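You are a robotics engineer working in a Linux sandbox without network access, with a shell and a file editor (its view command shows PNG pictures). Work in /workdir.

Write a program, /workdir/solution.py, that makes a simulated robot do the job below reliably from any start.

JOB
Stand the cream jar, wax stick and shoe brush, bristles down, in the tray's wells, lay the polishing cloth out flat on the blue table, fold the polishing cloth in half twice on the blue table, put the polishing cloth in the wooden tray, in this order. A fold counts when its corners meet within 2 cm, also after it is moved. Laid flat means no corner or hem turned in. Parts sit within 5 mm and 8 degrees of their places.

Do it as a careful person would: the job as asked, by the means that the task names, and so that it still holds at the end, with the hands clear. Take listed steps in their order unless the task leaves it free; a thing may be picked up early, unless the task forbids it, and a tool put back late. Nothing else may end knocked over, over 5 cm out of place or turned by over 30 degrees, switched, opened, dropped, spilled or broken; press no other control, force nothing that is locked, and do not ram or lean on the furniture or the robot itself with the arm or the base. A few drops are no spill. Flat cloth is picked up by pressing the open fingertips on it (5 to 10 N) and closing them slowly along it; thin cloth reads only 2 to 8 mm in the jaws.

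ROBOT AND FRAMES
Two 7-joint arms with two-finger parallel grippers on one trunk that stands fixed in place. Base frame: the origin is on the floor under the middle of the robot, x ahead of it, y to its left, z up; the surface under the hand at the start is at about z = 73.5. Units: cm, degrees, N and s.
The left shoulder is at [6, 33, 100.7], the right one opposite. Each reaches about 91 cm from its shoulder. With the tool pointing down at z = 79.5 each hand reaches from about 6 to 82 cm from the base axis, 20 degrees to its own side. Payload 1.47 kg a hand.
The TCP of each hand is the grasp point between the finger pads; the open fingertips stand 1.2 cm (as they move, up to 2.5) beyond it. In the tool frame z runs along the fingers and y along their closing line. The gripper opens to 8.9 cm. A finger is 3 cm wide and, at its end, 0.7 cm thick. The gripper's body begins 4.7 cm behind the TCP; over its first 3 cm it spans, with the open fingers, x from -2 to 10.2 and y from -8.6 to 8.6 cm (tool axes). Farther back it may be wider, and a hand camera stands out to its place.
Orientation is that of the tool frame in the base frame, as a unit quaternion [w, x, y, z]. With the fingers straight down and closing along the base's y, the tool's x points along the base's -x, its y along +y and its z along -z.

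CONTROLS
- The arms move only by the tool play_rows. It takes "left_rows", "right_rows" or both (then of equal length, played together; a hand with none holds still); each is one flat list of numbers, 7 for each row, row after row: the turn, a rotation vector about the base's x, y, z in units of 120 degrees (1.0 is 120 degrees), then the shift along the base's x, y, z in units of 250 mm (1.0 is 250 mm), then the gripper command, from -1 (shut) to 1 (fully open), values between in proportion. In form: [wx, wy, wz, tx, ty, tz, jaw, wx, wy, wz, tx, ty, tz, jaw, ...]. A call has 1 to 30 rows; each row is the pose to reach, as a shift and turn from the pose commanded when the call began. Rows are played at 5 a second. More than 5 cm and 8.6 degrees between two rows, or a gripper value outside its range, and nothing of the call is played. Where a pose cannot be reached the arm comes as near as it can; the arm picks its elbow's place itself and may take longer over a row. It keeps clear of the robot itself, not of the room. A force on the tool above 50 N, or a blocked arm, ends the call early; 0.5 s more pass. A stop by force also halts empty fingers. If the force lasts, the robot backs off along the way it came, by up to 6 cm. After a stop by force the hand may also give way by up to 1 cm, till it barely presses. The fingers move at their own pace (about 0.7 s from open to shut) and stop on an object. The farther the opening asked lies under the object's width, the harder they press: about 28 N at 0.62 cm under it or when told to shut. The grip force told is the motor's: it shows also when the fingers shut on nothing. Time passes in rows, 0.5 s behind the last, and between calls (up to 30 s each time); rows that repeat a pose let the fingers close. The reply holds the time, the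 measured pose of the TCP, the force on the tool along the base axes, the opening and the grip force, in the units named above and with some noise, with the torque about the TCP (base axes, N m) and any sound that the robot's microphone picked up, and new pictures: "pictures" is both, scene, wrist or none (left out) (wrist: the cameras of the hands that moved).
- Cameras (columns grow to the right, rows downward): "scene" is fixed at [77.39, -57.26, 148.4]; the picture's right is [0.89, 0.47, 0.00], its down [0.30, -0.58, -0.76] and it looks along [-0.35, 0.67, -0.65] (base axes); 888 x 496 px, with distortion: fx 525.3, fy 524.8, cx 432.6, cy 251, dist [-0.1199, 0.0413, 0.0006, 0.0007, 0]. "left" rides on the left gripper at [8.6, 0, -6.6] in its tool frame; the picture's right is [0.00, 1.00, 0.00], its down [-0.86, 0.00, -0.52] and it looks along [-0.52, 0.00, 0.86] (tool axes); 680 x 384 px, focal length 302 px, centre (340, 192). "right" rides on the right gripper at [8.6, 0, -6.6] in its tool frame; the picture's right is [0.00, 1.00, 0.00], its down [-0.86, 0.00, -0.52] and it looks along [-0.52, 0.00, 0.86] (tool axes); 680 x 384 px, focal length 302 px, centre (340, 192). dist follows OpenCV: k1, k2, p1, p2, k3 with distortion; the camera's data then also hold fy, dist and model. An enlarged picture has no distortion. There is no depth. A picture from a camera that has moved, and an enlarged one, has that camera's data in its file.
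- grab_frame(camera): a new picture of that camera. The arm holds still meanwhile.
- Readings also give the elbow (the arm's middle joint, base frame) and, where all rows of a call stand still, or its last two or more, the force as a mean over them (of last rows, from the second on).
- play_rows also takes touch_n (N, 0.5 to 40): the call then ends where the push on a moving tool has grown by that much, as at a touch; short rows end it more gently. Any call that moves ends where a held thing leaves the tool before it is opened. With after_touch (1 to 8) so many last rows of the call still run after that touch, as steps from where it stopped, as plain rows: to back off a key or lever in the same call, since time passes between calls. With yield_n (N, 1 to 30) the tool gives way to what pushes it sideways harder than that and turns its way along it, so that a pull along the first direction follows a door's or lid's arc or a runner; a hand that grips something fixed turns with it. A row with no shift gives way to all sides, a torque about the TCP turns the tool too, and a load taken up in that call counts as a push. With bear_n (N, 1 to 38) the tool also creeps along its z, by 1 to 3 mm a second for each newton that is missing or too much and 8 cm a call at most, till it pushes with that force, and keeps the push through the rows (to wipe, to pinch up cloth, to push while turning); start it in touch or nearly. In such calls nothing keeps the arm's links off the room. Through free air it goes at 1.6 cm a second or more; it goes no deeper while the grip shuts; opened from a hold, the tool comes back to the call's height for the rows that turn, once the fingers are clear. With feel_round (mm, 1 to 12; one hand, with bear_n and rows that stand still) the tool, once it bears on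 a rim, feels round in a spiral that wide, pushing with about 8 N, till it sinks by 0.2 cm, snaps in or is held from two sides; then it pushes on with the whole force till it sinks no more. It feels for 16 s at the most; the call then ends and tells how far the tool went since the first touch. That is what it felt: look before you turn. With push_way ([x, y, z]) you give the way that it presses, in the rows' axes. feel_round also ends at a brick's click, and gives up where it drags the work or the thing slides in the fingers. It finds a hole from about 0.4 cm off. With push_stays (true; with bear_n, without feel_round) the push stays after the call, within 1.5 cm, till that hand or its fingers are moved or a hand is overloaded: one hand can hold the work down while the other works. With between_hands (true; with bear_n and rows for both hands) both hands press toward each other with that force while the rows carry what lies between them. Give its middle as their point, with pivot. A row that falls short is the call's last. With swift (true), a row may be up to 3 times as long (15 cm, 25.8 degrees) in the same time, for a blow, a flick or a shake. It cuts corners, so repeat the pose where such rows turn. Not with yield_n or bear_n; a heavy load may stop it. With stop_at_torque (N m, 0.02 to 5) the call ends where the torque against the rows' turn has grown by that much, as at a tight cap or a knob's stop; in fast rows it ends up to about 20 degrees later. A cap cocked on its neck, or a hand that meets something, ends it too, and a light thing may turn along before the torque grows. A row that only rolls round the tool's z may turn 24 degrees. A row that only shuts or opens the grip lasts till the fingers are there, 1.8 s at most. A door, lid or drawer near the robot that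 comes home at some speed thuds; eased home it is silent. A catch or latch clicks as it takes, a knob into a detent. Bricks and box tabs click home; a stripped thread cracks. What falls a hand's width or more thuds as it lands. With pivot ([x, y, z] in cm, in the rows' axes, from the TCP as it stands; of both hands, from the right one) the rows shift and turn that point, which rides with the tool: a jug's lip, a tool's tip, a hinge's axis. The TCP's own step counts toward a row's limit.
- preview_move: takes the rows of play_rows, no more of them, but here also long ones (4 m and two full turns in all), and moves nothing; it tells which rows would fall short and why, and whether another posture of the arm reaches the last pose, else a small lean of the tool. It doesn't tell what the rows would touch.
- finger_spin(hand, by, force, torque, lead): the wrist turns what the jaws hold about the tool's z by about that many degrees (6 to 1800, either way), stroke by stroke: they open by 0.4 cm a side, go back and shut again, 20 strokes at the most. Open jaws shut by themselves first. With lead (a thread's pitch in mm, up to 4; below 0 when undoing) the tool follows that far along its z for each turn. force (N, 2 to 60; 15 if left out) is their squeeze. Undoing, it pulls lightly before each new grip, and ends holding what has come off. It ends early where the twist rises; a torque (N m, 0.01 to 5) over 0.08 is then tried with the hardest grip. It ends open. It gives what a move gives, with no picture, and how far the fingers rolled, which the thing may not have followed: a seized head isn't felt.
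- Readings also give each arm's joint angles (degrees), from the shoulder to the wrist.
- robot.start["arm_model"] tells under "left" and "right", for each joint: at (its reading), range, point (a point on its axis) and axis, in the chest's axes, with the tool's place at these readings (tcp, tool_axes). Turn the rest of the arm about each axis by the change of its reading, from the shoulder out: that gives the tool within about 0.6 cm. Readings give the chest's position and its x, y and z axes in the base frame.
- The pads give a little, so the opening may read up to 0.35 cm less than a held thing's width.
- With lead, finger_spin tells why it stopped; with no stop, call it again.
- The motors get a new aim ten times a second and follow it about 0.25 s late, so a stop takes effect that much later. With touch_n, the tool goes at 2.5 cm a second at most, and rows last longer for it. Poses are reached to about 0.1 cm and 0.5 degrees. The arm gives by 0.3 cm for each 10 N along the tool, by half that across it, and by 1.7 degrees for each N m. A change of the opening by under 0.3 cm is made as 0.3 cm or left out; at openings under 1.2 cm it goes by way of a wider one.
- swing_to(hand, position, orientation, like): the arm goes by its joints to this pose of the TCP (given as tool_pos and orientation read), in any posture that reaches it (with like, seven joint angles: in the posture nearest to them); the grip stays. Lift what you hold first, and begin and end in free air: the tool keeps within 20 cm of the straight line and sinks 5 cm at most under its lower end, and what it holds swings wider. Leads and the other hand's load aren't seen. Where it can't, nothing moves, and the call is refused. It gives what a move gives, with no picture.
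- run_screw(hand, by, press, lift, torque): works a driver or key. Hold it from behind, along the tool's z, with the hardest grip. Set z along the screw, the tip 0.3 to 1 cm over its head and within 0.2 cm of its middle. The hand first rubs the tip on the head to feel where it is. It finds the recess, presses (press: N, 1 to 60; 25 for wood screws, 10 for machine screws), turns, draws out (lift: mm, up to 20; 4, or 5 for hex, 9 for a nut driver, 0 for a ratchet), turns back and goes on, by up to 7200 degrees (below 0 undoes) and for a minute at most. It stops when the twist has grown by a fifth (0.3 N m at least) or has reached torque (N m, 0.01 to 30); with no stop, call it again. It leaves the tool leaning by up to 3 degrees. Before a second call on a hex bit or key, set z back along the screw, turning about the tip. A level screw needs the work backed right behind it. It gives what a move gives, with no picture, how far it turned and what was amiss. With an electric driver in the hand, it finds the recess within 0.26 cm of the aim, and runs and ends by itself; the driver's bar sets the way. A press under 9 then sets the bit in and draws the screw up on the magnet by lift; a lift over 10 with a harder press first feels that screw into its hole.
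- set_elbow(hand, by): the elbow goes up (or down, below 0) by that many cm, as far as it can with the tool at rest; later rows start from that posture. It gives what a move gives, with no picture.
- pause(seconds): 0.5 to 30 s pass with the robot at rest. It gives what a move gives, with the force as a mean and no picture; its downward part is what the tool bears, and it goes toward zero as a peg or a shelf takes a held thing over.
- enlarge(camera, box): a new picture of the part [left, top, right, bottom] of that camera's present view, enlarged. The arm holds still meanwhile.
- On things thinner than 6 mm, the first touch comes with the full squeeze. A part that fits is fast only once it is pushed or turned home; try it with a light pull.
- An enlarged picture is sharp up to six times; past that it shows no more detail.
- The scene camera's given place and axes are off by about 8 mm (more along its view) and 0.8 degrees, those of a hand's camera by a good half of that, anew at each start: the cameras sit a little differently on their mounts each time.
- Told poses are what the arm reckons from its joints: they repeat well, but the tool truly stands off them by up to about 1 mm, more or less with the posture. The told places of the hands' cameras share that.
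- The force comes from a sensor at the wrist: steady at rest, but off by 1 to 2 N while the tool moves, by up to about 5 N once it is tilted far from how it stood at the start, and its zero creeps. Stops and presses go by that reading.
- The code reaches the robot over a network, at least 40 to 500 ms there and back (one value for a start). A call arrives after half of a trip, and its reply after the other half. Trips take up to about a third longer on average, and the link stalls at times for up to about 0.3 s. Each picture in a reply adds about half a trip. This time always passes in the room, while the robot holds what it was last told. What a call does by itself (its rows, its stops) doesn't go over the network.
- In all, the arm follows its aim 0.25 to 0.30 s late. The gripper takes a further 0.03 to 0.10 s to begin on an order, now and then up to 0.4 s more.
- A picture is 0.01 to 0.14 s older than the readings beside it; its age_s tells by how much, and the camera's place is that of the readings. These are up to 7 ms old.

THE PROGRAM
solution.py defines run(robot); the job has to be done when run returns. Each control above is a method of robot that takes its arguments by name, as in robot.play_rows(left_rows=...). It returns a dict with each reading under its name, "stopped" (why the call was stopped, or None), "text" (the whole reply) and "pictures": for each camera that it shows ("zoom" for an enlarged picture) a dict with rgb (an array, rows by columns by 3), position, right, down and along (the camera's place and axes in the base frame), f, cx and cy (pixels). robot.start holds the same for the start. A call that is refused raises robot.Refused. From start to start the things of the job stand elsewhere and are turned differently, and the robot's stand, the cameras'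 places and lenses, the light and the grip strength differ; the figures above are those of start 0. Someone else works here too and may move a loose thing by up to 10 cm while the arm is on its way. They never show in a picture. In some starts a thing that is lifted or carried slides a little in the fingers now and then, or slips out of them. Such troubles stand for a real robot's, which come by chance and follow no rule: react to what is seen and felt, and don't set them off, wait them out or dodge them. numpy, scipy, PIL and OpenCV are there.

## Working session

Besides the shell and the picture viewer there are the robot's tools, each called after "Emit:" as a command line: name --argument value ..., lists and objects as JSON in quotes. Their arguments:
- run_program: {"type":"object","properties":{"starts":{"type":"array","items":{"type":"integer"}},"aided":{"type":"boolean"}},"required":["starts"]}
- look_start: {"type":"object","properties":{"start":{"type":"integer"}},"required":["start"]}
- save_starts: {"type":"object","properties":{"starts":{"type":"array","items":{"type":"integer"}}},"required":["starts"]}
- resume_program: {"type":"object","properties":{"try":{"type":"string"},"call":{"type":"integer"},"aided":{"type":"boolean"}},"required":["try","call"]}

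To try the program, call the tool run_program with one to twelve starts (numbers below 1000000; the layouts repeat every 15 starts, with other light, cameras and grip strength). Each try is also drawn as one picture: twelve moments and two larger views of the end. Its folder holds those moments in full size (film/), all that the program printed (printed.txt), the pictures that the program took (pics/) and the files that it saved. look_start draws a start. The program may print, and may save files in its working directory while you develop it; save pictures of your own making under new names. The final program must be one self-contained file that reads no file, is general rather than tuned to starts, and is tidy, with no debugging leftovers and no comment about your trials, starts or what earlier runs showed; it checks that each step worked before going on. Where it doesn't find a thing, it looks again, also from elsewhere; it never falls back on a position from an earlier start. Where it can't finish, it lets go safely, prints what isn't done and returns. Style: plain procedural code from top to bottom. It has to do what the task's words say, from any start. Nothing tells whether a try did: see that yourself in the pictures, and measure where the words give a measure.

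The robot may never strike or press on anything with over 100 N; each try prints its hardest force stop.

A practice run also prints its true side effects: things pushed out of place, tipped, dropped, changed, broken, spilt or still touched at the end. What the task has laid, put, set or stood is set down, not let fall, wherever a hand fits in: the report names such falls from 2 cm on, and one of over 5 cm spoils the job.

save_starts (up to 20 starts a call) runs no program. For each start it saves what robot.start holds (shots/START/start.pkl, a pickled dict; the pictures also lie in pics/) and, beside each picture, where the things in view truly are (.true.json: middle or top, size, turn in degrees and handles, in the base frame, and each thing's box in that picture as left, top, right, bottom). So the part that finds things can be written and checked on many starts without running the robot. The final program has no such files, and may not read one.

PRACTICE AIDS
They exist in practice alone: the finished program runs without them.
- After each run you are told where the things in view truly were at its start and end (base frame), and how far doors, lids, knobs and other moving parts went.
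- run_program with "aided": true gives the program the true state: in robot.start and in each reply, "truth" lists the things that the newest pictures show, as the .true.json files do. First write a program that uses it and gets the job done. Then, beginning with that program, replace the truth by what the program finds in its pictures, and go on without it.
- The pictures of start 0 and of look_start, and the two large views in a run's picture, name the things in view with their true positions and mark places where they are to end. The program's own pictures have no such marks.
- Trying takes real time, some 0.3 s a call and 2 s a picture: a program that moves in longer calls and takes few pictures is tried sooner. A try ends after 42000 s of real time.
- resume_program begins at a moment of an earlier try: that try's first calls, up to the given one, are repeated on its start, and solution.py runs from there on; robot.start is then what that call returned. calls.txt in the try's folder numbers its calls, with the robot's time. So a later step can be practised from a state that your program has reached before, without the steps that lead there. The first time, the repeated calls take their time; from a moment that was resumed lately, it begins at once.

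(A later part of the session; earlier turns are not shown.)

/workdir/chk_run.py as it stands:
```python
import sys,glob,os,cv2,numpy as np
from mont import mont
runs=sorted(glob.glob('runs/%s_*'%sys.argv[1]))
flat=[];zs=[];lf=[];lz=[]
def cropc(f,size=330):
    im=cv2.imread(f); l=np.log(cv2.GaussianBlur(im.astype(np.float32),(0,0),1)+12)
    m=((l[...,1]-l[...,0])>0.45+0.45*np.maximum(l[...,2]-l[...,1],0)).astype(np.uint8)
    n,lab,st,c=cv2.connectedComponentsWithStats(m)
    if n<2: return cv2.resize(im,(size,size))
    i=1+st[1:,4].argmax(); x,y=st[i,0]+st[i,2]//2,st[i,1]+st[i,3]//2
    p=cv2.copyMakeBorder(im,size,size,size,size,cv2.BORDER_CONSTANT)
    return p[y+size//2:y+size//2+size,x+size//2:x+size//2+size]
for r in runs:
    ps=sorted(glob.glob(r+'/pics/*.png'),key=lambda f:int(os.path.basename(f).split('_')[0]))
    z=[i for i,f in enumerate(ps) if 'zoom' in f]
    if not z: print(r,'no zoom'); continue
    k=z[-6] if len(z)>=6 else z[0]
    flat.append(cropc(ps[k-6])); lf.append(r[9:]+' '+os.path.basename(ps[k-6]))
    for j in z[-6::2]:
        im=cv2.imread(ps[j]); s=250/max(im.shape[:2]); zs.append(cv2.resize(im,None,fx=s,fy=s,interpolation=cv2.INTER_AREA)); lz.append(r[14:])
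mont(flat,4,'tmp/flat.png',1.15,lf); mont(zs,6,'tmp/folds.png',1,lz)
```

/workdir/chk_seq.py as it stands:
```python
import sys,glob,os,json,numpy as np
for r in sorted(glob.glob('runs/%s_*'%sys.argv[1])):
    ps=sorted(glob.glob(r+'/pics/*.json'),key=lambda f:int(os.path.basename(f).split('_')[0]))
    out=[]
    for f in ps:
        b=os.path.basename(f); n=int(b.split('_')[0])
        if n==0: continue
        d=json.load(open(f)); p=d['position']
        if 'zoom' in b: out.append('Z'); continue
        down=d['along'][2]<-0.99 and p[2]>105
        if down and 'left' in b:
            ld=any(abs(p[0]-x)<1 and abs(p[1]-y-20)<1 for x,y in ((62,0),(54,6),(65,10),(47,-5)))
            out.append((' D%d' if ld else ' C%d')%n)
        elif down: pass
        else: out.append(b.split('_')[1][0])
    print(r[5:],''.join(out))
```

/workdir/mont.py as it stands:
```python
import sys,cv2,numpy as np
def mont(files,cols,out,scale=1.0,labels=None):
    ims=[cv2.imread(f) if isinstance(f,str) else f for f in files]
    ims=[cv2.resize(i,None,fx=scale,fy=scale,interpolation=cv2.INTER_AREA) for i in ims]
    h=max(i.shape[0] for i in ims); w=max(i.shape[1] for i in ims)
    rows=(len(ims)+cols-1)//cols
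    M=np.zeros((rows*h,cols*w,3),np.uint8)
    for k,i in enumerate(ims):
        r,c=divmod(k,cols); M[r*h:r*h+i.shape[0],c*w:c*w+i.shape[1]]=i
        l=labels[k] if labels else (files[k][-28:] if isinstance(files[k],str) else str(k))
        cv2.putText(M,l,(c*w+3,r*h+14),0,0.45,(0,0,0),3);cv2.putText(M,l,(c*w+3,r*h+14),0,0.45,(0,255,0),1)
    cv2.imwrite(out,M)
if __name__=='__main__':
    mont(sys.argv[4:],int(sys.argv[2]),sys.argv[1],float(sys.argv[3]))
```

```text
start 5021: the program ran to its end; ended at 1447 s after 624 calls; force stops 0; side effects: none; picture: runs/093_start5021/film.png
truly, at the start (base frame, cm): shoe brush middle [69.7, 4.5, 75.2], turned 22.0 degrees; cream jar middle [57.3, 3.3, 75.5], turned -127.0 degrees; wax stick middle [68.9, 26.7, 76.4], turned -94.0 degrees; polishing cloth middle [71.6, -14.1, 75.2], its own corners [[70.9, -4.1, 73.6], [72.5, -13.3, 73.6], [79.3, -21.3, 73.7], [63.4, -12.8, 73.9]], 20% lying open; blue table top [59.0, 0.5, 73.5], turned 0.0 degrees; wooden tray top [48.5, 20.0, 74.1], turned -90.0 degrees; wooden tray middle [52.0, 20.0, 74.8], turned -90.0 degrees; ninth strap end middle [58.6, -38.8, 82.3], turned to 125.0 degrees (shut 0.0, open 125.0); small punch middle [39.8, 40.0, 76.5], turned -90.0 degrees; small punch middle [44.2, 40.0, 76.5], turned -90.0 degrees; small punch middle [35.4, 40.0, 76.5], turned -90.0 degrees; medium punch middle [48.6, 40.0, 76.5], turned -90.0 degrees; medium punch middle [37.6, 44.0, 76.5], turned -90.0 degrees; medium punch middle [46.4, 44.0, 76.5], turned -90.0 degrees; large punch middle [42.0, 44.0, 76.5], turned -90.0 degrees; small punch middle [50.8, 44.0, 76.5], turned -90.0 degrees
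truly, at the end (base frame, cm): shoe brush middle [61.9, 24.8, 75.8], turned 90.0 degrees; cream jar middle [61.9, 16.9, 76.1], turned 142.0 degrees; wax stick middle [61.9, 12.3, 77.0], turned 175.0 degrees; polishing cloth middle [49.2, 20.3, 74.6], its own corners [[42.0, 26.9, 74.6], [42.3, 27.5, 74.9], [42.5, 27.5, 75.0], [42.2, 27.4, 74.2]], 26% lying open; blue table top [59.0, 0.5, 73.5], turned 0.0 degrees; wooden tray top [48.5, 20.0, 74.1], turned -90.0 degrees; small punch middle [35.4, 40.0, 76.5], turned -90.0 degrees; small punch middle [39.8, 40.0, 76.5], turned -90.0 degrees; medium punch middle [37.6, 44.0, 76.5], turned -90.0 degrees; medium punch middle [33.2, 44.0, 76.5], turned -90.0 degrees; small punch middle [44.2, 40.0, 76.5], turned -90.0 degrees; large punch middle [42.0, 44.0, 76.5], turned -90.0 degrees; medium punch middle [46.4, 44.0, 76.5], turned -90.0 degrees; medium punch middle [48.6, 40.0, 76.5], turned -90.0 degrees; punch rack middle [42.0, 42.0, 74.6], turned -90.0 degrees; small punch middle [50.8, 44.0, 76.5], turned -90.0 degrees
truly, parts that move: ninth strap end turns from 0 (shut) to 125 (open) degrees: 125 at the start, 125 to 125 on the way, 125 at the end; eighth strap end turns from 0 (shut) to 125 (open) degrees: 125 at the start, 125 to 125 on the way, 125 at the end; fifth strap end turns from 0 (shut) to 125 (open) degrees: 125 at the start, 125 to 125 on the way, 125 at the end; seventh strap end turns from 0 (shut) to 125 (open) degrees: 125 at the start, 125 to 125 on the way, 125 at the end; sixth strap end turns from 0 (shut) to 125 (open) degrees: 125 at the start, 125 to 125 on the way, 125 at the end; first strap end turns from 0 (shut) to 125 (open) degrees: 125 at the start, 125 to 125 on the way,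 125 at the end; second strap end turns from 0 (shut) to 125 (open) degrees: 125 at the start, 125 to 125 on the way, 125 at the end; third strap end turns from 0 (shut) to 125 (open) degrees: 125 at the start, 125 to 125 on the way, 125 at the end

start 6022: the program ran to its end; ended at 769 s after 399 calls; force stops 0; side effects: none; picture: runs/093_start6022/film.png
truly, at the start (base frame, cm): shoe brush middle [73.6, 15.7, 75.2], turned 111.0 degrees; cream jar middle [70.8, 6.2, 75.5], turned 71.0 degrees; wax stick middle [68.9, 25.0, 76.4], turned 7.0 degrees; polishing cloth middle [68.4, -8.8, 75.2], its own corners [[69.4, 3.1, 74.0], [70.0, -6.5, 73.6], [77.3, -18.2, 74.8], [60.7, -5.8, 73.6]], 27% lying open; blue table top [59.0, 0.5, 73.5], turned 0.0 degrees; wooden tray top [48.5, 20.0, 74.1], turned -90.0 degrees; top plate middle [37.2, 59.5, 75.8], turned -90.0 degrees; guide plate middle [29.0, 59.5, 75.3], turned -90.0 degrees; medium punch middle [33.2, 44.0, 76.5], turned -90.0 degrees; medium punch middle [37.6, 44.0, 76.5], turned -90.0 degrees; die base middle [46.5, 59.5, 78.6], turned -90.0 degrees; large punch middle [42.0, 44.0, 76.5], turned -90.0 degrees; small punch middle [35.4, 40.0, 76.5], turned -90.0 degrees; ninth strap end middle [58.6, -38.8, 82.3], turned to 125.0 degrees (shut 0.0, open 125.0); medium punch middle [46.4, 44.0, 76.5], turned -90.0 degrees; small punch middle [39.8, 40.0, 76.5], turned -90.0 degrees
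truly, at the end (base frame, cm): shoe brush middle [61.7, 24.6, 75.8], turned 90.0 degrees; cream jar middle [61.7, 16.8, 76.1], turned -98.0 degrees; wax stick middle [61.7, 12.1, 77.0], turned -77.0 degrees; polishing cloth middle [48.8, 20.2, 74.5], its own corners [[41.9, 27.1, 75.0], [41.7, 27.4, 74.5], [41.6, 27.1, 74.5], [42.0, 27.0, 74.3]], 26% lying open; blue table top [59.0, 0.5, 73.5], turned 0.0 degrees; wooden tray top [48.5, 20.0, 74.1], turned -90.0 degrees; small punch middle [35.4, 40.0, 76.5], turned -90.0 degrees; small punch middle [39.8, 40.0, 76.5], turned -90.0 degrees; medium punch middle [37.6, 44.0, 76.5], turned -90.0 degrees; medium punch middle [33.2, 44.0, 76.5], turned -90.0 degrees; small punch middle [44.2, 40.0, 76.5], turned -90.0 degrees; large punch middle [42.0, 44.0, 76.5], turned -90.0 degrees; medium punch middle [46.4, 44.0, 76.5], turned -90.0 degrees; medium punch middle [48.6, 40.0, 76.5], turned -90.0 degrees; small punch middle [50.8, 44.0, 76.5], turned -90.0 degrees; punch rack middle [42.0, 42.0, 74.6], turned -90.0 degrees
truly, parts that move: ninth strap end turns from 0 (shut) to 125 (open) degrees: 125 at the start, 125 to 125 on the way, 125 at the end; eighth strap end turns from 0 (shut) to 125 (open) degrees: 125 at the start, 125 to 125 on the way, 125 at the end; fifth strap end turns from 0 (shut) to 125 (open) degrees: 125 at the start, 125 to 125 on the way, 125 at the end; seventh strap end turns from 0 (shut) to 125 (open) degrees: 125 at the start, 125 to 125 on the way, 125 at the end; sixth strap end turns from 0 (shut) to 125 (open) degrees: 125 at the start, 125 to 125 on the way, 125 at the end; second strap end turns from 0 (shut) to 125 (open) degrees: 125 at the start, 125 to 125 on the way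, 125 at the end; third strap end turns from 0 (shut) to 125 (open) degrees: 125 at the start, 125 to 125 on the way, 125 at the end; fourth strap end turns from 0 (shut) to 125 (open) degrees: 125 at the start, 125 to 125 on the way, 125 at the end

start 7023: the program ran to its end; ended at 1665 s after 801 calls; force stops 0; side effects: none; picture: runs/093_start7023/film.png
truly, at the start (base frame, cm): shoe brush middle [75.7, -3.3, 75.2], turned -40.0 degrees; cream jar middle [71.9, -20.2, 75.5], turned 167.0 degrees; wax stick middle [52.4, -11.0, 76.4], turned 103.0 degrees; polishing cloth middle [67.2, -18.1, 75.4], its own corners [[65.7, -7.0, 73.6], [68.6, -16.3, 73.6], [76.6, -29.5, 74.0], [58.5, -17.2, 73.7]], 29% lying open; blue table top [59.0, -9.5, 73.5], turned 0.0 degrees; wooden tray top [48.5, 10.0, 74.1], turned -90.0 degrees; wooden tray middle [52.0, 10.0, 74.8], turned -90.0 degrees; small punch middle [44.2, 30.0, 76.5], turned -90.0 degrees; small punch middle [39.8, 30.0, 76.5], turned -90.0 degrees; medium punch middle [48.6, 30.0, 76.5], turned -90.0 degrees; small punch middle [35.4, 30.0, 76.5], turned -90.0 degrees; medium punch middle [46.4, 34.0, 76.5], turned -90.0 degrees; small punch middle [50.8, 34.0, 76.5], turned -90.0 degrees; large punch middle [42.0, 34.0, 76.5], turned -90.0 degrees; punch rack middle [42.0, 32.0, 74.6], turned -90.0 degrees; medium punch middle [37.6, 34.0, 76.5], turned -90.0 degrees
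truly, at the end (base frame, cm): shoe brush middle [61.8, 14.8, 75.8], turned -90.0 degrees; cream jar middle [61.8, 7.1, 76.1], turned -104.0 degrees; wax stick middle [61.9, 2.3, 77.0], turned 14.0 degrees; polishing cloth middle [49.0, 10.2, 74.5], its own corners [[42.0, 17.2, 74.4], [42.2, 17.0, 74.2], [42.1, 17.3, 74.9], [42.1, 17.2, 74.5]], 25% lying open; blue table top [59.0, -9.5, 73.5], turned 0.0 degrees; wooden tray top [48.5, 10.0, 74.1], turned -90.0 degrees; medium punch middle [37.6, 34.0, 76.5], turned -90.0 degrees; medium punch middle [33.2, 34.0, 76.5], turned -90.0 degrees; large punch middle [42.0, 34.0, 76.5], turned -90.0 degrees; small punch middle [35.4, 30.0, 76.5], turned -90.0 degrees; small punch middle [39.8, 30.0, 76.5], turned -90.0 degrees; medium punch middle [46.4, 34.0, 76.5], turned -90.0 degrees; top plate middle [37.2, 49.5, 75.8], turned -90.0 degrees; small punch middle [44.2, 30.0, 76.5], turned -90.0 degrees; guide plate middle [29.0, 49.5, 75.3], turned -90.0 degrees; ninth strap end middle [58.6, -48.8, 82.3], turned to 125.0 degrees (shut 0.0, open 125.0)
truly, parts that move: first strap end turns from 0 (shut) to 125 (open) degrees: 125 at the start, 125 to 125 on the way, 125 at the end; ninth strap end turns from 0 (shut) to 125 (open) degrees: 125 at the start, 125 to 125 on the way, 125 at the end; second strap end turns from 0 (shut) to 125 (open) degrees: 125 at the start, 125 to 125 on the way, 125 at the end; third strap end turns from 0 (shut) to 125 (open) degrees: 125 at the start, 125 to 125 on the way, 125 at the end; fourth strap end turns from 0 (shut) to 125 (open) degrees: 125 at the start, 125 to 125 on the way, 125 at the end; fifth strap end turns from 0 (shut) to 125 (open) degrees: 125 at the start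, 125 to 125 on the way, 125 at the end; sixth strap end turns from 0 (shut) to 125 (open) degrees: 125 at the start, 125 to 125 on the way, 125 at the end; eighth strap end turns from 0 (shut) to 125 (open) degrees: 125 at the start, 125 to 125 on the way, 125 at the end

start 8024: the program ran to its end; ended at 1797 s after 899 calls; force stops 0; side effects: none; picture: runs/093_start8024/film.png
truly, at the start (base frame, cm): shoe brush middle [73.4, 25.8, 75.2], turned -177.0 degrees; cream jar middle [74.3, 32.4, 75.5], turned 174.0 degrees; wax stick middle [66.2, -4.9, 76.4], turned 50.0 degrees; polishing cloth middle [75.0, 0.0, 75.8], its own corners [[72.2, 10.0, 73.6], [72.5, -1.1, 73.6], [84.3, -7.2, 75.3], [70.6, 2.5, 73.7]], 17% lying open; blue table top [59.0, 5.5, 73.5], turned 0.0 degrees; wooden tray top [48.5, 25.0, 74.1], turned -90.0 degrees; guide plate middle [29.0, 64.5, 75.3], turned -90.0 degrees; top plate middle [37.2, 64.5, 75.8], turned -90.0 degrees; rib rest middle [29.0, 64.5, 74.1], turned -90.0 degrees; medium punch middle [33.2, 49.0, 76.5], turned -90.0 degrees; medium punch middle [37.6, 49.0, 76.5], turned -90.0 degrees; large punch middle [42.0, 49.0, 76.5], turned -90.0 degrees; small punch middle [35.4, 45.0, 76.5], turned -90.0 degrees; die base middle [46.5, 64.5, 78.6], turned -90.0 degrees; small punch middle [39.8, 45.0, 76.5], turned -90.0 degrees; ninth strap end middle [58.6, -33.8, 82.3], turned to 125.0 degrees (shut 0.0, open 125.0)
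truly, at the end (base frame, cm): shoe brush middle [61.9, 29.8, 75.8], turned -90.0 degrees; cream jar middle [61.8, 21.9, 76.1], turned 174.0 degrees; wax stick middle [61.7, 17.1, 77.0], turned -41.0 degrees; polishing cloth middle [49.0, 25.5, 74.5], its own corners [[41.7, 32.5, 74.4], [42.3, 32.2, 74.2], [42.1, 32.5, 75.2], [41.9, 32.4, 74.8]], 26% lying open; blue table top [59.0, 5.5, 73.5], turned 0.0 degrees; wooden tray top [48.5, 25.0, 74.1], turned -90.0 degrees; small punch middle [35.4, 45.0, 76.5], turned -90.0 degrees; small punch middle [39.8, 45.0, 76.5], turned -90.0 degrees; medium punch middle [37.6, 49.0, 76.5], turned -90.0 degrees; small punch middle [44.2, 45.0, 76.5], turned -90.0 degrees; medium punch middle [33.2, 49.0, 76.5], turned -90.0 degrees; large punch middle [42.0, 49.0, 76.5], turned -90.0 degrees; medium punch middle [46.4, 49.0, 76.5], turned -90.0 degrees; medium punch middle [48.6, 45.0, 76.5], turned -90.0 degrees; punch rack middle [42.0, 47.0, 74.6], turned -90.0 degrees; small punch middle [50.8, 49.0, 76.5], turned -90.0 degrees
truly, parts that move: ninth strap end turns from 0 (shut) to 125 (open) degrees: 125 at the start, 125 to 125 on the way, 125 at the end; first strap end turns from 0 (shut) to 125 (open) degrees: 125 at the start, 125 to 125 on the way, 125 at the end; eighth strap end turns from 0 (shut) to 125 (open) degrees: 125 at the start, 125 to 125 on the way, 125 at the end; second strap end turns from 0 (shut) to 125 (open) degrees: 125 at the start, 125 to 125 on the way, 125 at the end; third strap end turns from 0 (shut) to 125 (open) degrees: 125 at the start, 125 to 125 on the way, 125 at the end; seventh strap end turns from 0 (shut) to 125 (open) degrees: 125 at the start, 125 to 125 on the way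, 125 at the end; sixth strap end turns from 0 (shut) to 125 (open) degrees: 125 at the start, 125 to 125 on the way, 125 at the end; fourth strap end turns from 0 (shut) to 125 (open) degrees: 125 at the start, 125 to 125 on the way, 125 at the end

start 9025: the program ran to its end; ended at 574 s after 259 calls; force stops 0; side effects: none; picture: runs/093_start9025/film.png
truly, at the start (base frame, cm): shoe brush middle [73.2, 26.9, 75.2], turned -159.0 degrees; cream jar middle [64.9, 3.6, 75.5], turned -62.0 degrees; wax stick middle [73.0, 14.8, 76.4], turned 79.0 degrees; polishing cloth middle [80.4, -8.2, 75.6], its own corners [[78.8, 3.9, 73.6], [82.6, -6.0, 73.6], [86.8, -17.2, 67.9], [74.7, -6.6, 75.4]], 18% lying open; blue table top [59.0, 0.5, 73.5], turned 0.0 degrees; wooden tray top [48.5, 20.0, 74.1], turned -90.0 degrees; small punch middle [44.2, 40.0, 76.5], turned -90.0 degrees; small punch middle [39.8, 40.0, 76.5], turned -90.0 degrees; medium punch middle [48.6, 40.0, 76.5], turned -90.0 degrees; small punch middle [35.4, 40.0, 76.5], turned -90.0 degrees; wooden tray middle [52.0, 20.0, 74.8], turned -90.0 degrees; medium punch middle [46.4, 44.0, 76.5], turned -90.0 degrees; small punch middle [50.8, 44.0, 76.5], turned -90.0 degrees; large punch middle [42.0, 44.0, 76.5], turned -90.0 degrees; medium punch middle [37.6, 44.0, 76.5], turned -90.0 degrees; punch rack middle [42.0, 42.0, 74.6], turned -90.0 degrees
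truly, at the end (base frame, cm): shoe brush middle [61.9, 24.5, 75.8], turned 89.0 degrees; cream jar middle [61.8, 16.9, 76.1], turned -152.0 degrees; wax stick middle [61.8, 12.1, 77.0], turned -10.0 degrees; polishing cloth middle [49.2, 20.4, 74.5], its own corners [[42.3, 26.9, 74.5], [42.2, 27.1, 74.3], [42.4, 27.4, 74.8], [42.2, 27.3, 74.6]], 26% lying open; blue table top [59.0, 0.5, 73.5], turned 0.0 degrees; wooden tray top [48.5, 20.0, 74.1], turned -90.0 degrees; small punch middle [35.4, 40.0, 76.5], turned -90.0 degrees; small punch middle [39.8, 40.0, 76.5], turned -90.0 degrees; medium punch middle [37.6, 44.0, 76.5], turned -90.0 degrees; medium punch middle [33.2, 44.0, 76.5], turned -90.0 degrees; small punch middle [44.2, 40.0, 76.5], turned -90.0 degrees; large punch middle [42.0, 44.0, 76.5], turned -90.0 degrees; medium punch middle [46.4, 44.0, 76.5], turned -90.0 degrees; medium punch middle [48.6, 40.0, 76.5], turned -90.0 degrees; punch rack middle [42.0, 42.0, 74.6], turned -90.0 degrees; small punch middle [50.8, 44.0, 76.5], turned -90.0 degrees
truly, parts that move: ninth strap end turns from 0 (shut) to 125 (open) degrees: 125 at the start, 125 to 125 on the way, 125 at the end; eighth strap end turns from 0 (shut) to 125 (open) degrees: 125 at the start, 125 to 125 on the way, 125 at the end; third strap end turns from 0 (shut) to 125 (open) degrees: 125 at the start, 125 to 125 on the way, 125 at the end; fourth strap end turns from 0 (shut) to 125 (open) degrees: 125 at the start, 125 to 125 on the way, 125 at the end; fifth strap end turns from 0 (shut) to 125 (open) degrees: 125 at the start, 125 to 125 on the way, 125 at the end; seventh strap end turns from 0 (shut) to 125 (open) degrees: 125 at the start, 125 to 125 on the way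, 125 at the end; sixth strap end turns from 0 (shut) to 125 (open) degrees: 125 at the start, 125 to 125 on the way, 125 at the end; first strap end turns from 0 (shut) to 125 (open) degrees: 125 at the start, 125 to 125 on the way, 125 at the end
```

```bash
cd /workdir && python3 chk_seq.py 093; cat runs/093_*/printed.txt; python3 chk_run.py 093
```

```text
093_start1017  D5rllrr D30lllll D55lllll D80lllll C104l C129l C152l C176l C206l C228l C249r C264l C286l C303 C305ZZr C318lrr C333lrlrlr C359 C361ZZr C376lrlrlr C402 C408 C410ZZ
093_start114  D5rllrr D30lll D50lllll D76lllll D101lllll C123l C146l C169l C191l C209 C211ZZ C216l C238l C260l C280l C302l C316l C337l C357l C379l C399l C417 C419ZZr C431lrlrlr C458 C460ZZr C475lrr C489lrlrlr C516 C520 C522ZZ
093_start115  D5rllrr D30lllll D54lllll D79lllll C102r C122l C147l C170l C191l C213l C235l C256l C277l C298l C319l C339l C361l C389l C410l C431l C445l C466l C484 C486ZZr C498lrlrlr C524 C526ZZr C542lrr C555lrlrlr C582 C586 C588ZZ
093_start116  D5rllrr D31lllllll D61lllll D88lllll C111l C135l C158l C181l C203l C224l C246l C267l C285 C287ZZr C301lrlrlr C328 C330ZZr C345lrr C359lrlrlr C387 C391 C393ZZ
093_start2018  D5rllrr D30ll D42lllll D66lllll D89ll D109lll D128lllll C150r C169r C188r C208l C237l C259l C281l C298 C300ZZr C313lrlrlr C340 C342ZZr C357lrr C371lrlrlr C398 C402 C404ZZ
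093_start3019  D4rllrr D32lllll D57lllll D82lllll C106l C131l C152l C175l C190l C212l C231 C233ZZr C246lrlrlr C274 C276ZZr C290lrr C304lr C323lrlrlr C351 C355 C357ZZ
093_start4020  D7rllrr D32lllll D56lllll D80lllll C102r C124l C148l C170l C192l C213 C216l C238l C259l C277 C279ZZr C292lrlrlr C320 C322ZZr C337lrr C351lrlrlr C378 C382 C384ZZ
093_start5021  D5rllrr D30lllllll D60lllll D93lllll C115l C140l C163l C186l C208l C232l C253l C275l C297l C318r C337l C360l C382l C403l C423r C438l C459l C478l C500l C520l C541l C561l C577 C579ZZr C592lrlrlr C619 C621ZZr C635lrr C648lrlrlr C675 C679 C681ZZ
093_start6022  D4rllrr D29lllll D54lllll D80lllll C103l C127l C151l C173l C196l C218l C241l C260l C281l C302l C323l C340 C342ZZr C355lrlrlr C383 C385ZZr C399lrr C413lrlrlr C440 C444 C446ZZ
093_start7023  D5rllrr D30r D45rrrrr D69lllll D99lllll C121l C144l C167l C189l C213l C235l C257r C275l C297l C318l C340l C361l C382l C403l C432l C453l C474l C494l C515l C535l C556 C559l C579l C599l C613l C633l C654l C675l C694l C707l C728l C746 C748ZZr C761lrlrlr C788 C790ZZr C805r C815lrr C829lrlrlr C854 C858 C860ZZ
093_start8024  D4rllrr D29lllll D54lllll D79lllllll C108l C116l C136l C168l C207l C231l C252l C275l C296l C318l C339l C360l C378 C380ZZr C393lrl C413lrr C427lrl C447 C450l C471l C493l C527l C555l C576l C595l C616l C637l C664l C685l C707l C726l C747r C760l C781l C798 C800ZZr C812lrlrlr C839 C841ZZr C854lrr C868lr C886lrr C900lrr C915lrr C929lrlrlr C956 C960 C962ZZ
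093_start9025  D5rllrr D30lllll D55lllll D80lllll C103r C124l C148l C169l C188 C190ZZr C203lrlrlr C232 C234ZZr C249lrr C263lrlrlr C291 C295 C297ZZ
```

View /workdir/tmp/flat.png

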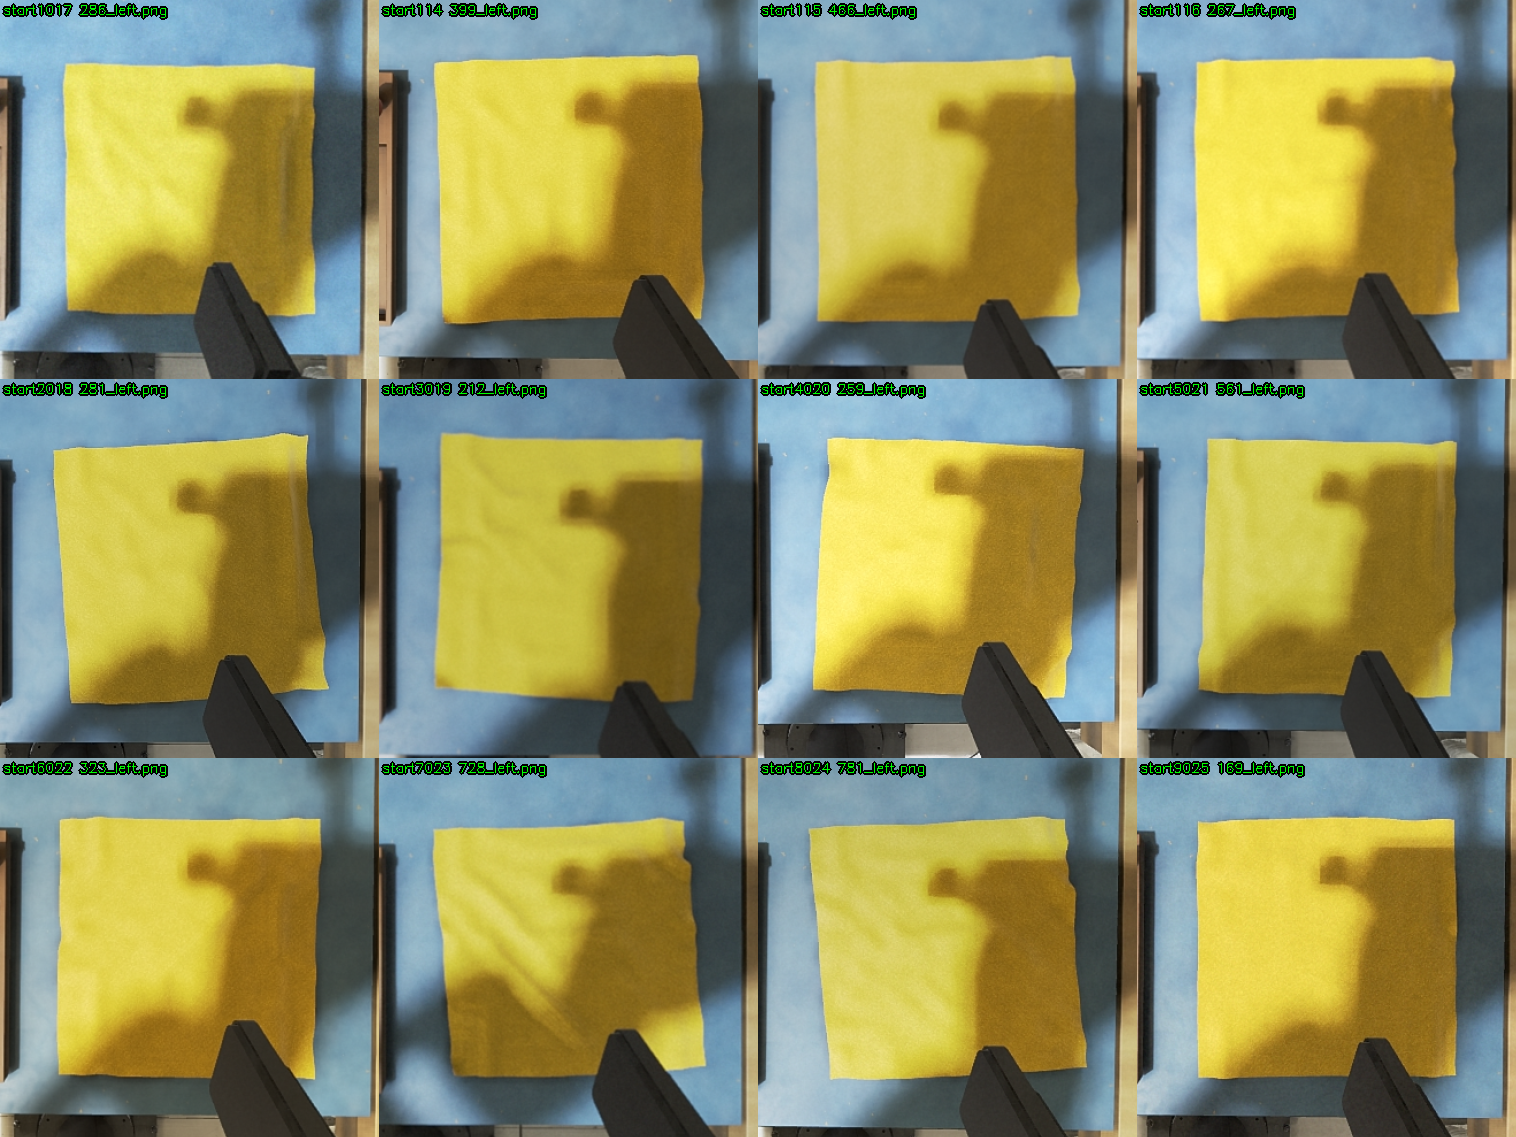

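View /workdir/tmp/folds.png

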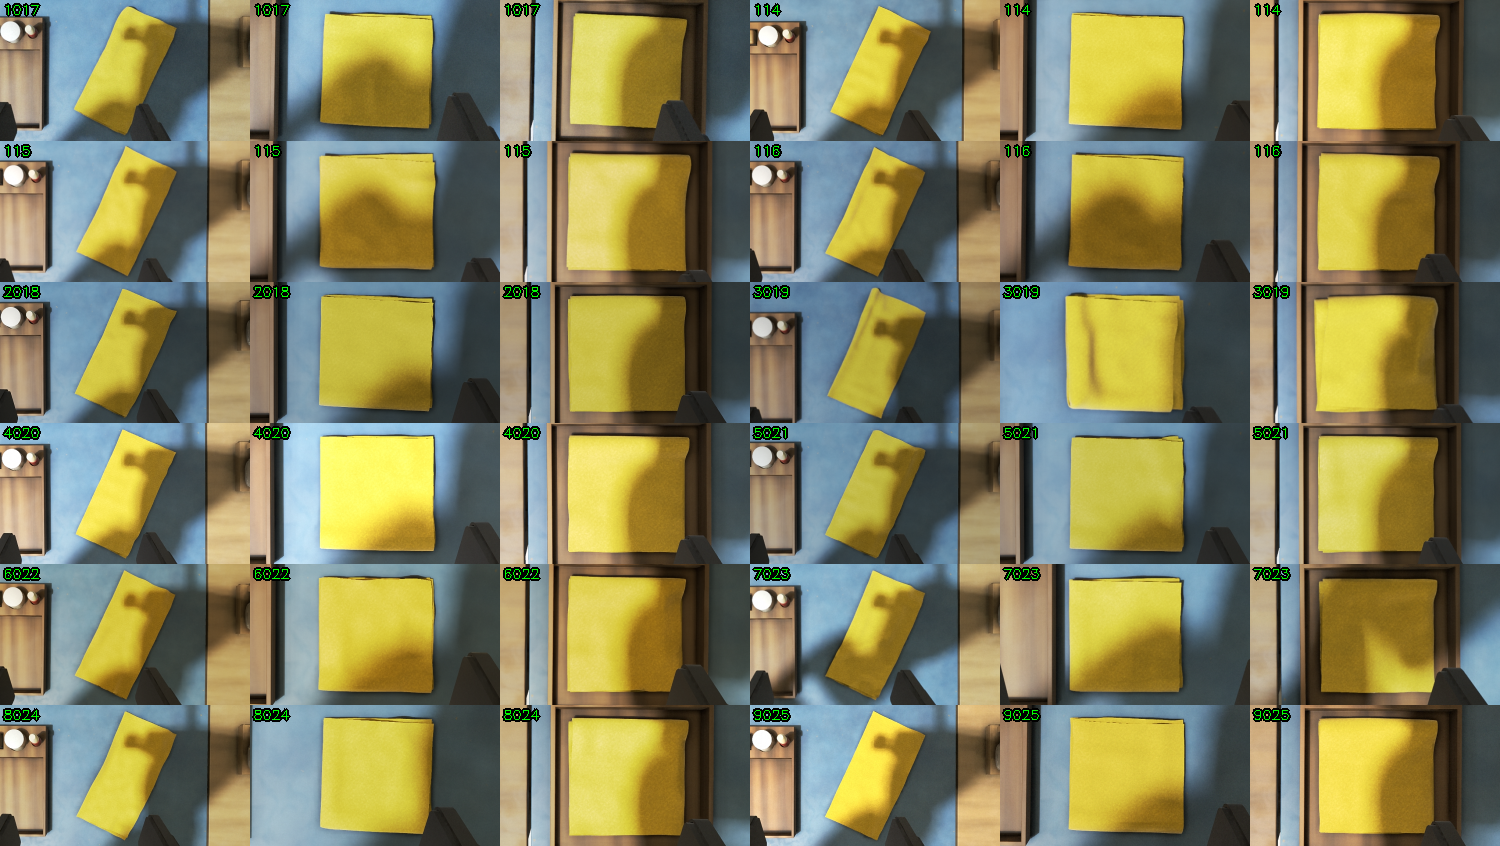

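```bash
cd /workdir && python3 mont.py tmp/a.png 2 1.1 runs/093_start3019/pics/*zoom.png; sed -n 185,215p runs/093_start3019/calls.txt; ls runs/093_start3019/film
```

```text
185 366.5 s play_rows
186 370.8 s play_rows
187 372.3 s play_rows
188 377.2 s play_rows
189 383.2 s play_rows
190 384.7 s play_rows
191 386.3 s play_rows
192 388.6 s play_rows
193 392.1 s play_rows
194 393.3 s swing_to
195 393.4 s grab_frame
196 393.6 s grab_frame
197 393.9 s grab_frame
198 394.1 s enlarge
199 394.2 s grab_frame
200 394.4 s enlarge
201 397.0 s play_rows
202 399.7 s play_rows
203 400.0 s grab_frame
204 403.1 s play_rows
205 405.1 s play_rows
206 410.1 s play_rows
207 412.2 s play_rows
208 415.8 s play_rows
209 415.9 s grab_frame
210 416.1 s grab_frame
211 420.6 s play_rows
212 420.7 s grab_frame
213 420.9 s grab_frame
214 421.0 s preview_move
215 421.1 s preview_move
00_0s.png
01_28s.png
02_57s.png
03_86s.png
04_116s.png
05_148s.png
06_204s.png
07_261s.png
08_325s.png
09_405s.png
10_502s.png
11_616s.png
```

View /workdir/tmp/a.png

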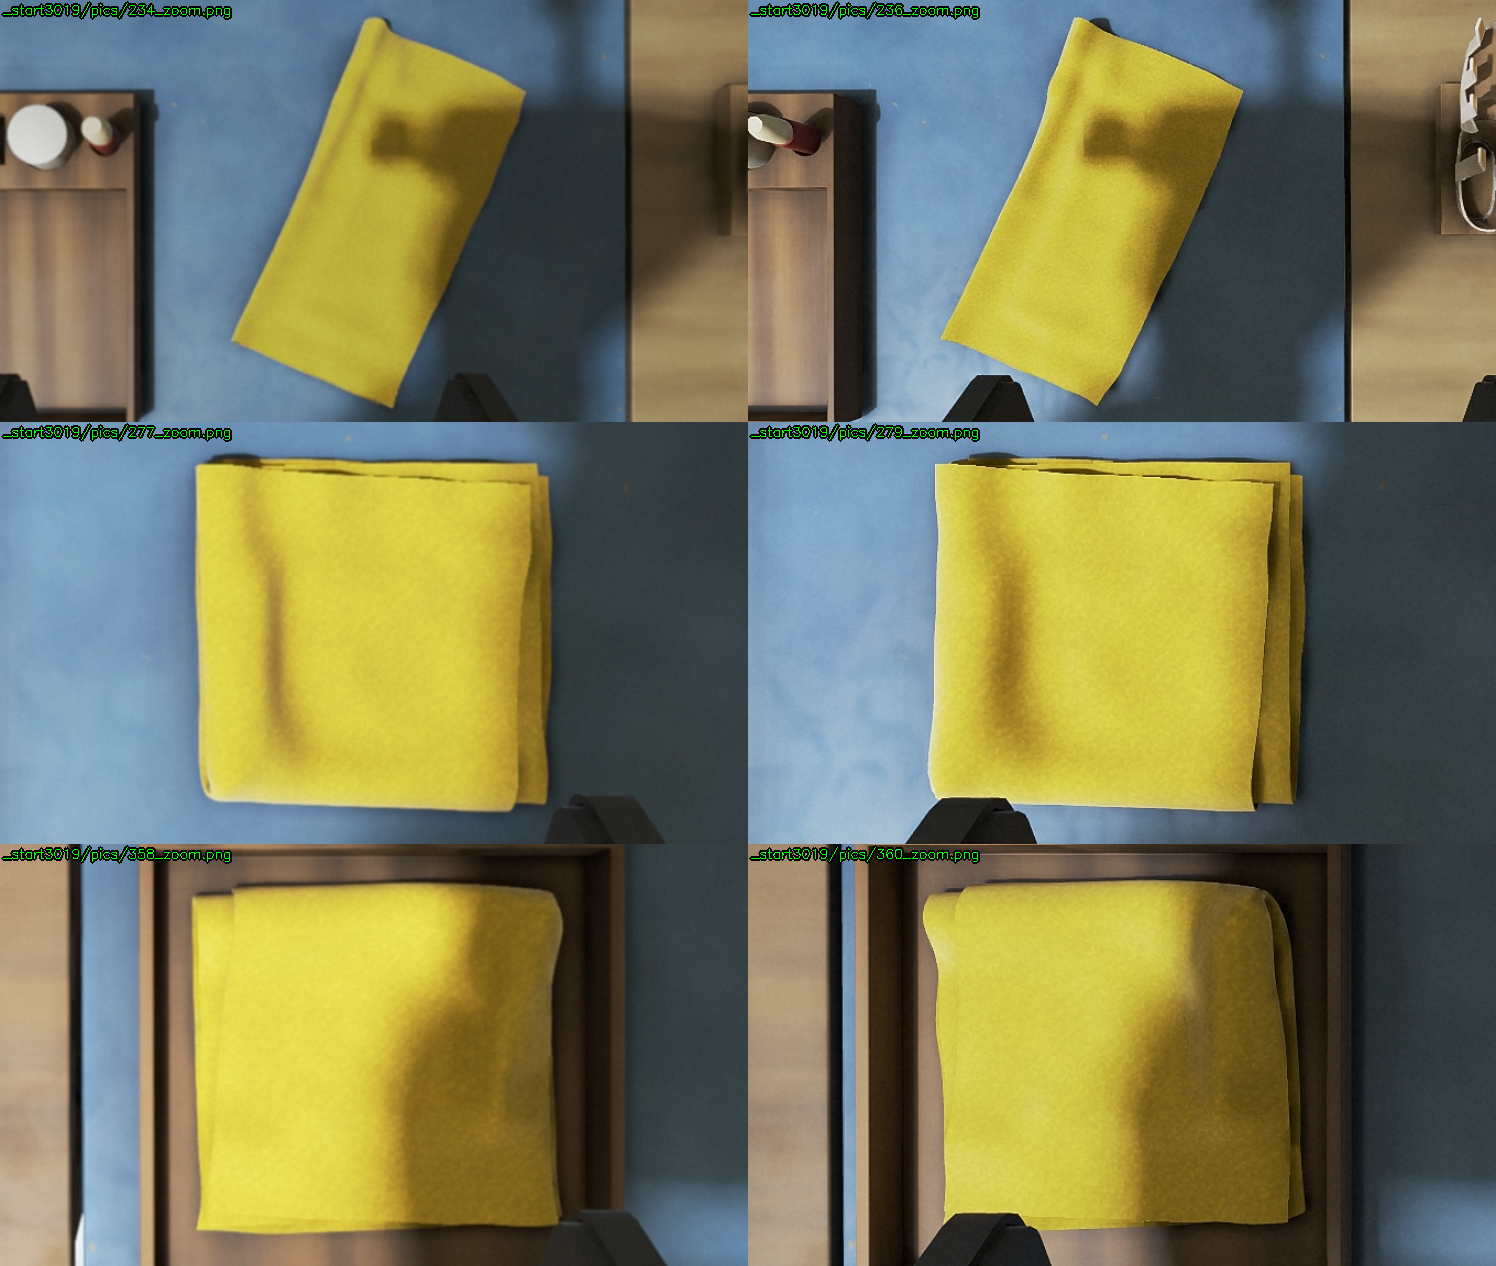

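```bash
cd /workdir && ls; ls src; cat build.py; ls runs/090_start99 | head -80 | tr '\n' ' '; grep -n DBG src/*.py | cut -c1-220 | head -70; cat t_ov.py | head -30
```

```text
bite.py
build.py
chk_run.py
chk_seq.py
cu.py
dev.py
ed.py
exp.py
f1.py
f2.py
f3.py
gap.py
ih.sh
jut.py
land.py
lg.sh
mont.py
old
pics
ply.py
ply2.py
pm.py
runs
seg.sh
shots
sol_lib.py
solution.py
src
st.py
start0
t_arm.py
t_b8.py
t_br.py
t_cal.py
t_cal2.py
t_cal3.py
t_cal4.py
t_ch.py
t_cl.py
t_col.py
t_d.py
t_dg.py
t_dw.py
t_e.py
t_edge.py
t_f.py
t_fl.py
t_g.py
t_h.py
t_i.py
t_it.py
t_it2.py
t_j.py
t_jar.py
t_k.py
t_l.py
t_lb.py
t_lb2.py
t_lb3.py
t_m.py
t_ov.py
t_p.py
t_pl.py
t_plan.py
t_r.py
t_s.py
t_se.py
t_se2.py
t_se3.py
t_sm.py
t_st.py
t_w.py
t_x.py
tmp
v.py
v10.py
v11.py
v12.py
v2.py
v3.py
v4.py
v5.py
v6.py
v7.py
v8.py
v9.py
vf.py
x1.py
x_fold1.py
x_head.py
xl3.py
xl4.py
xl5.py
xl6.py
xl7.py
xlib.py
xlib2.py
a_core.py
b_vision.py
c_items.py
d_cloth.py
e_spread.py
f_fold.py
y_main.py
import sys,glob,re
parts=sorted(glob.glob('src/[a-y]_*.py'))
mode=sys.argv[1] if len(sys.argv)>1 else 'dbg'
txt=''.join(open(p).read() for p in parts)
open('sol_lib.py','w').write(txt)
if mode=='final':
    txt=''.join(l for l in txt.splitlines(True) if not l.rstrip().endswith('#DBG'))
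    txt=re.sub(r'\n{4,}','\n\n\n',txt)
elif mode!='dbg': txt+='\n\n'+open(mode).read()
open('solution.py','w').write(txt)
compile(txt,'solution.py','exec')
calls.txt d093_spread.pkl d112_spread.pkl d131_spread.pkl d149_spread.pkl d168_flat.pkl d185_see.pkl d187_see.pkl d197_see.pkl d200_end.pkl d208_bit.pkl d213_far.pkl d223_see.pkl d225_see.pkl d236_see.pkl d239_end.pkl d249_see.pkl d252_end.pkl d260_bit.pkl d266_hang.pkl d278_see.pkl film film.png log.txt pics printed.txt solution.py state.pkl src/a_core.py:16:import time, pickle  #DBG
src/a_core.py:17:np.set_printoptions(precision=2, suppress=True, linewidth=200)  #DBG
src/a_core.py:36:LOG = [None]  #DBG
src/a_core.py:37:def note(*a):  #DBG
src/a_core.py:38:    if LOG[0] is None: LOG[0] = open('log.txt', 'w'); LOG.append(time.time())  #DBG
src/a_core.py:39:    print('[%.0f/%.0f #%d]' % (S.get('now', {}).get('t', 0), time.time() - LOG[1], S.get('calls', 0)), *[round(float(x), 2) if isinstance(x, (float, np.floating)) else x for x in a], file=LOG[0], flush=T
src/a_core.py:40:def tr(name, key=None):  #DBG
src/a_core.py:41:    for t in S.get('truth', []):  #DBG
src/a_core.py:42:        if t['name'] == name and (key is None or key in t): return t if key is None else t[key]  #DBG
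src/a_core.py:209:    S['calls'] = S.get('calls', 0) + 1; S['truth'] = S['now'].get('truth', [])  #DBG
src/a_core.py:210:    for l in S['now']['text'].split('\n'):  #DBG
src/a_core.py:211:        if not l.startswith(('t:', 'left_', 'right_', 'chest')) and 'joints allow' not in l and 'as much as was asked' not in l and 'stops so far' not in l: note('   !!', l[:230])  #DBG
src/a_core.py:242:        note('preview refused')  #DBG
src/a_core.py:244:    if "fall short" in text: note('preview', text[:150].replace('\n', ' '))  #DBG
src/a_core.py:272:        note('unwind', hand, S["now"][hand + "_joint angles"])  #DBG
src/a_core.py:278:            note('unwind refused')  #DBG
src/b_vision.py:8:    S['calls'] = S.get('calls', 0) + 1; S['truth'] = reply.get('truth', [])  #DBG
src/b_vision.py:20:    picture['n'] = S.get('calls', 0)  #DBG
src/b_vision.py:192:    note('search_tray', best[0] / len(points), np.array(best[1]))  #DBG
src/b_vision.py:229:    note('calibrated', hand, [round(float(f[0]), 2) for f in fits])  #DBG
src/b_vision.py:251:    note('edge', x, len(spots), len(ys))  #DBG
src/b_vision.py:476:    note('search', name, *[(middle_of(name, f), round(tilt_of(f)), round(angle_of(f[1][:, 2])), round(float(q), 2)) for f, q in sorted(found, key=lambda f: -f[1])[:4]])  #DBG
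src/c_items.py:37:    note('table z', S["z"], force("right"))  #DBG
src/c_items.py:64:    note('survey', S["tray"], quality, S["mount"], S["table"].ravel(), S["cast"])  #DBG
src/c_items.py:71:    note('tray', tray, quality)  #DBG
src/c_items.py:75:        note('tray anew', tray, quality)  #DBG
src/c_items.py:228:    note('plan', name, best)  #DBG
src/c_items.py:237:    note('close', name, middle_of(name, seen), angle_of(seen[1][:, 0]), quality, tr(name, 'centre'), tr(name, 'yaw'))  #DBG
src/c_items.py:259:        note('crowded', in_cloth(fingers, pictures).mean())  #DBG
src/c_items.py:288:    note('gripped', opening(hand), S["now"][hand + "_grip_force"], force(hand))  #DBG
src/c_items.py:295:    note('hold', seen[0] - gripped[0], quality, middle_of(name, seen), tr(name, 'centre'), tr(name, 'tilt'))  #DBG
src/c_items.py:315:    note('carry at', height)  #DBG
src/c_items.py:326:        note('lower', offset, tcp(hand)[2] - target[0][2], force(hand), S["now"][hand + "_torque"], opening(hand))  #DBG
src/c_items.py:365:    note('in well', name, frame[0] - well_frame(name)[0], quality, tr(name, 'centre'), tr(name, 'tilt'))  #DBG
src/d_cloth.py:94:    note('flat?', slack, area(line), sides, apart.min(0).max(), apart.min(1).max(), cdist(tips, line).min(1))  #DBG
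src/e_spread.py:17:    note('LOOK', cloth_truth()); S['pictures'] = pictures  #DBG
src/e_spread.py:30:def cloth_truth():  #DBG
src/e_spread.py:31:    t = tr('polishing cloth')  #DBG
src/e_spread.py:32:    return (t['own_corners'], t['lies_open'], t['top_z']) if t else None  #DBG
src/e_spread.py:33:def snap(tag):  #DBG
src/e_spread.py:34:    S['truth'] = S['robot'].grab_frame(camera='scene').get('truth', []); note('snap', tag, cloth_truth(), *[(tcp(h), opening(h)) for h in HANDS])  #DBG
src/e_spread.py:35:def dump(tag, **k):  #DBG
src/e_spread.py:36:    pickle.dump({'S': {k: v for k, v in S.items() if k not in ('robot', 'now', 'pictures')}, **{a: [{x: y for x, y in p.items() if x in ('hand', 'width', 'rgb', 'f', 'centre', 'told_place', 'told_axes'
src/e_spread.py:44:    note('bare', bare)  #DBG
src/e_spread.py:104:    note('touched', *[(tcp(h) - grasps[h][0], force(h)[2]) for h in grasps])  #DBG
src/e_spread.py:113:    note('closed', *[(opening(h), S['now'][h + '_grip_force'], force(h)[2]) for h in grasps])  #DBG
src/e_spread.py:115:    note('lifted', *[(h, opening(h), S['now'][h + '_grip_force']) for h in grasps])  #DBG
src/e_spread.py:171:    note('draw away', hand, press, shift)  #DBG
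src/e_spread.py:177:        note('drawn', force(hand))  #DBG
src/e_spread.py:232:        note('taut', gap, opening('left'), opening('right'))  #DBG
src/e_spread.py:242:    note('put down', hands, holding)  #DBG
src/e_spread.py:303:    note('choices', *[(round(float(c[0]), 1), [(o[0][:2].round(), round(o[1])) for o in c[1].values()], c[2][0][0]) for c in sorted(choices, key=lambda choice: -choice[0])[:1]])  #DBG
src/e_spread.py:322:    dump('spread', pictures=S['pictures'], line=line, grasps=grasps, truth=cloth_truth())  #DBG
src/e_spread.py:326:    note('LAY', stations[0], holding)  #DBG
src/e_spread.py:354:        note('wiped', force(hand), force(OTHER[hand])); snap('w')  #DBG
src/e_spread.py:364:        if time.time() - LOG[1] > 3600: return None  #DBG
src/e_spread.py:372:            dump('wipe', pictures=S['pictures'], line=line, truth=cloth_truth())  #DBG
src/e_spread.py:376:            dump('flat', pictures=S['pictures'], line=line, truth=cloth_truth())  #DBG
src/f_fold.py:37:    note('folded?', times, short, long, area(line), dists()); zooms(line)  #DBG
src/f_fold.py:46:    note('neat?', leeway, line is not None and [[int(shows_inner_edge(p, line, *limit)) for limit in limits] for p in [close_up(hand, line) for hand in HANDS]])  #DBG
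src/f_fold.py:49:def zooms(line):  #DBG
src/f_fold.py:50:    if S.get('zoomed') == S['calls']: return  #DBG
src/f_fold.py:51:    Z = []  #DBG
src/f_fold.py:52:    for p in S['pictures']:  #DBG
src/f_fold.py:53:        u = project(p, np.c_[line, np.full(len(line), S['z'] + 0.5)]); a, b = np.maximum(u.min(0) - 12, 0), np.minimum(u.max(0) + 12, [679, 383])  #DBG
src/f_fold.py:54:        try: Z.append(S['robot'].enlarge(camera=p['hand'], box=[int(v) for v in (*a, *b)])['pictures']['zoom'])  #DBG
src/f_fold.py:55:        except S['robot'].Refused: pass  #DBG
src/f_fold.py:56:    S['zoomed'] = S['calls']; dump('see', pictures=S['pictures'], line=line, truth=cloth_truth(), zooms=[dict(z) for z in Z])  #DBG
src/f_fold.py:57:def dists():  #DBG
src/f_fold.py:58:    c = np.array(cloth_truth()[0]) if cloth_truth() else np.zeros((4, 3))  #DBG
import sol_lib as L, dev, time, numpy as np, cv2, pickle, json
from sol_lib import *
from mont import mont
L.note=lambda *a:print('  ',*a)
def state(run):
    S.update(pickle.load(open(f'runs/{run}/state.pkl','rb')))
def pic(run,name,w):
    return prepare(dev.load(f'runs/{run}/pics/{name}.png'),'left' if 'left' in name else 'right',w)
def crop(p,P,pts,span=9,size=500):
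    u=project(p,P);sc=size/(span*p['f']/length(p['told_place']-P))
    im=cv2.warpAffine(p['rgb'][:,:,::-1],np.array([[sc,0,size/2-sc*u[0]],[0,sc,size/2-sc*u[1]]]),(size,size),flags=cv2.INTER_CUBIC)
    im=(255*(im/255.)**0.65).astype('u1')
    for v in project(p,pts): cv2.circle(im,tuple(np.round((v-u)*sc+size/2).astype(int)),1,(0,255,0),-1)
    return im
if __name__=='__main__':
  ims=[]
  for run,name,w,n,xy,yaw,z in [('007_start0','044_left',4.3,'cream jar',(70.6,8.4),0,0),('007_start0','104_left',3.4,'shoe brush',(71.1,24.0),90,0),('007_start0','038_left',6.8,'wax stick',(76.1,22.1),0,0),('007_start0','111_left',3.4,'wax stick',(76.1,22.1),0,0),('007_start0','040_left',6.8,'shoe brush',(71.0,24.0),90,0),('007_start0','100_left',5.8,'shoe brush',(71.0,24.0),90,0)]:
    state(run);p=pic(run,name,w);f=(np.array([*xy,73.5+z]),about(UP,yaw))
    ims.append(crop(p,middle_of(n,f),silhouette(p,placed(THINGS[n]['hull'],f))[0],span=11 if 'brush' in n else 8))
  mont(ims,3,'tmp/a.png')
```

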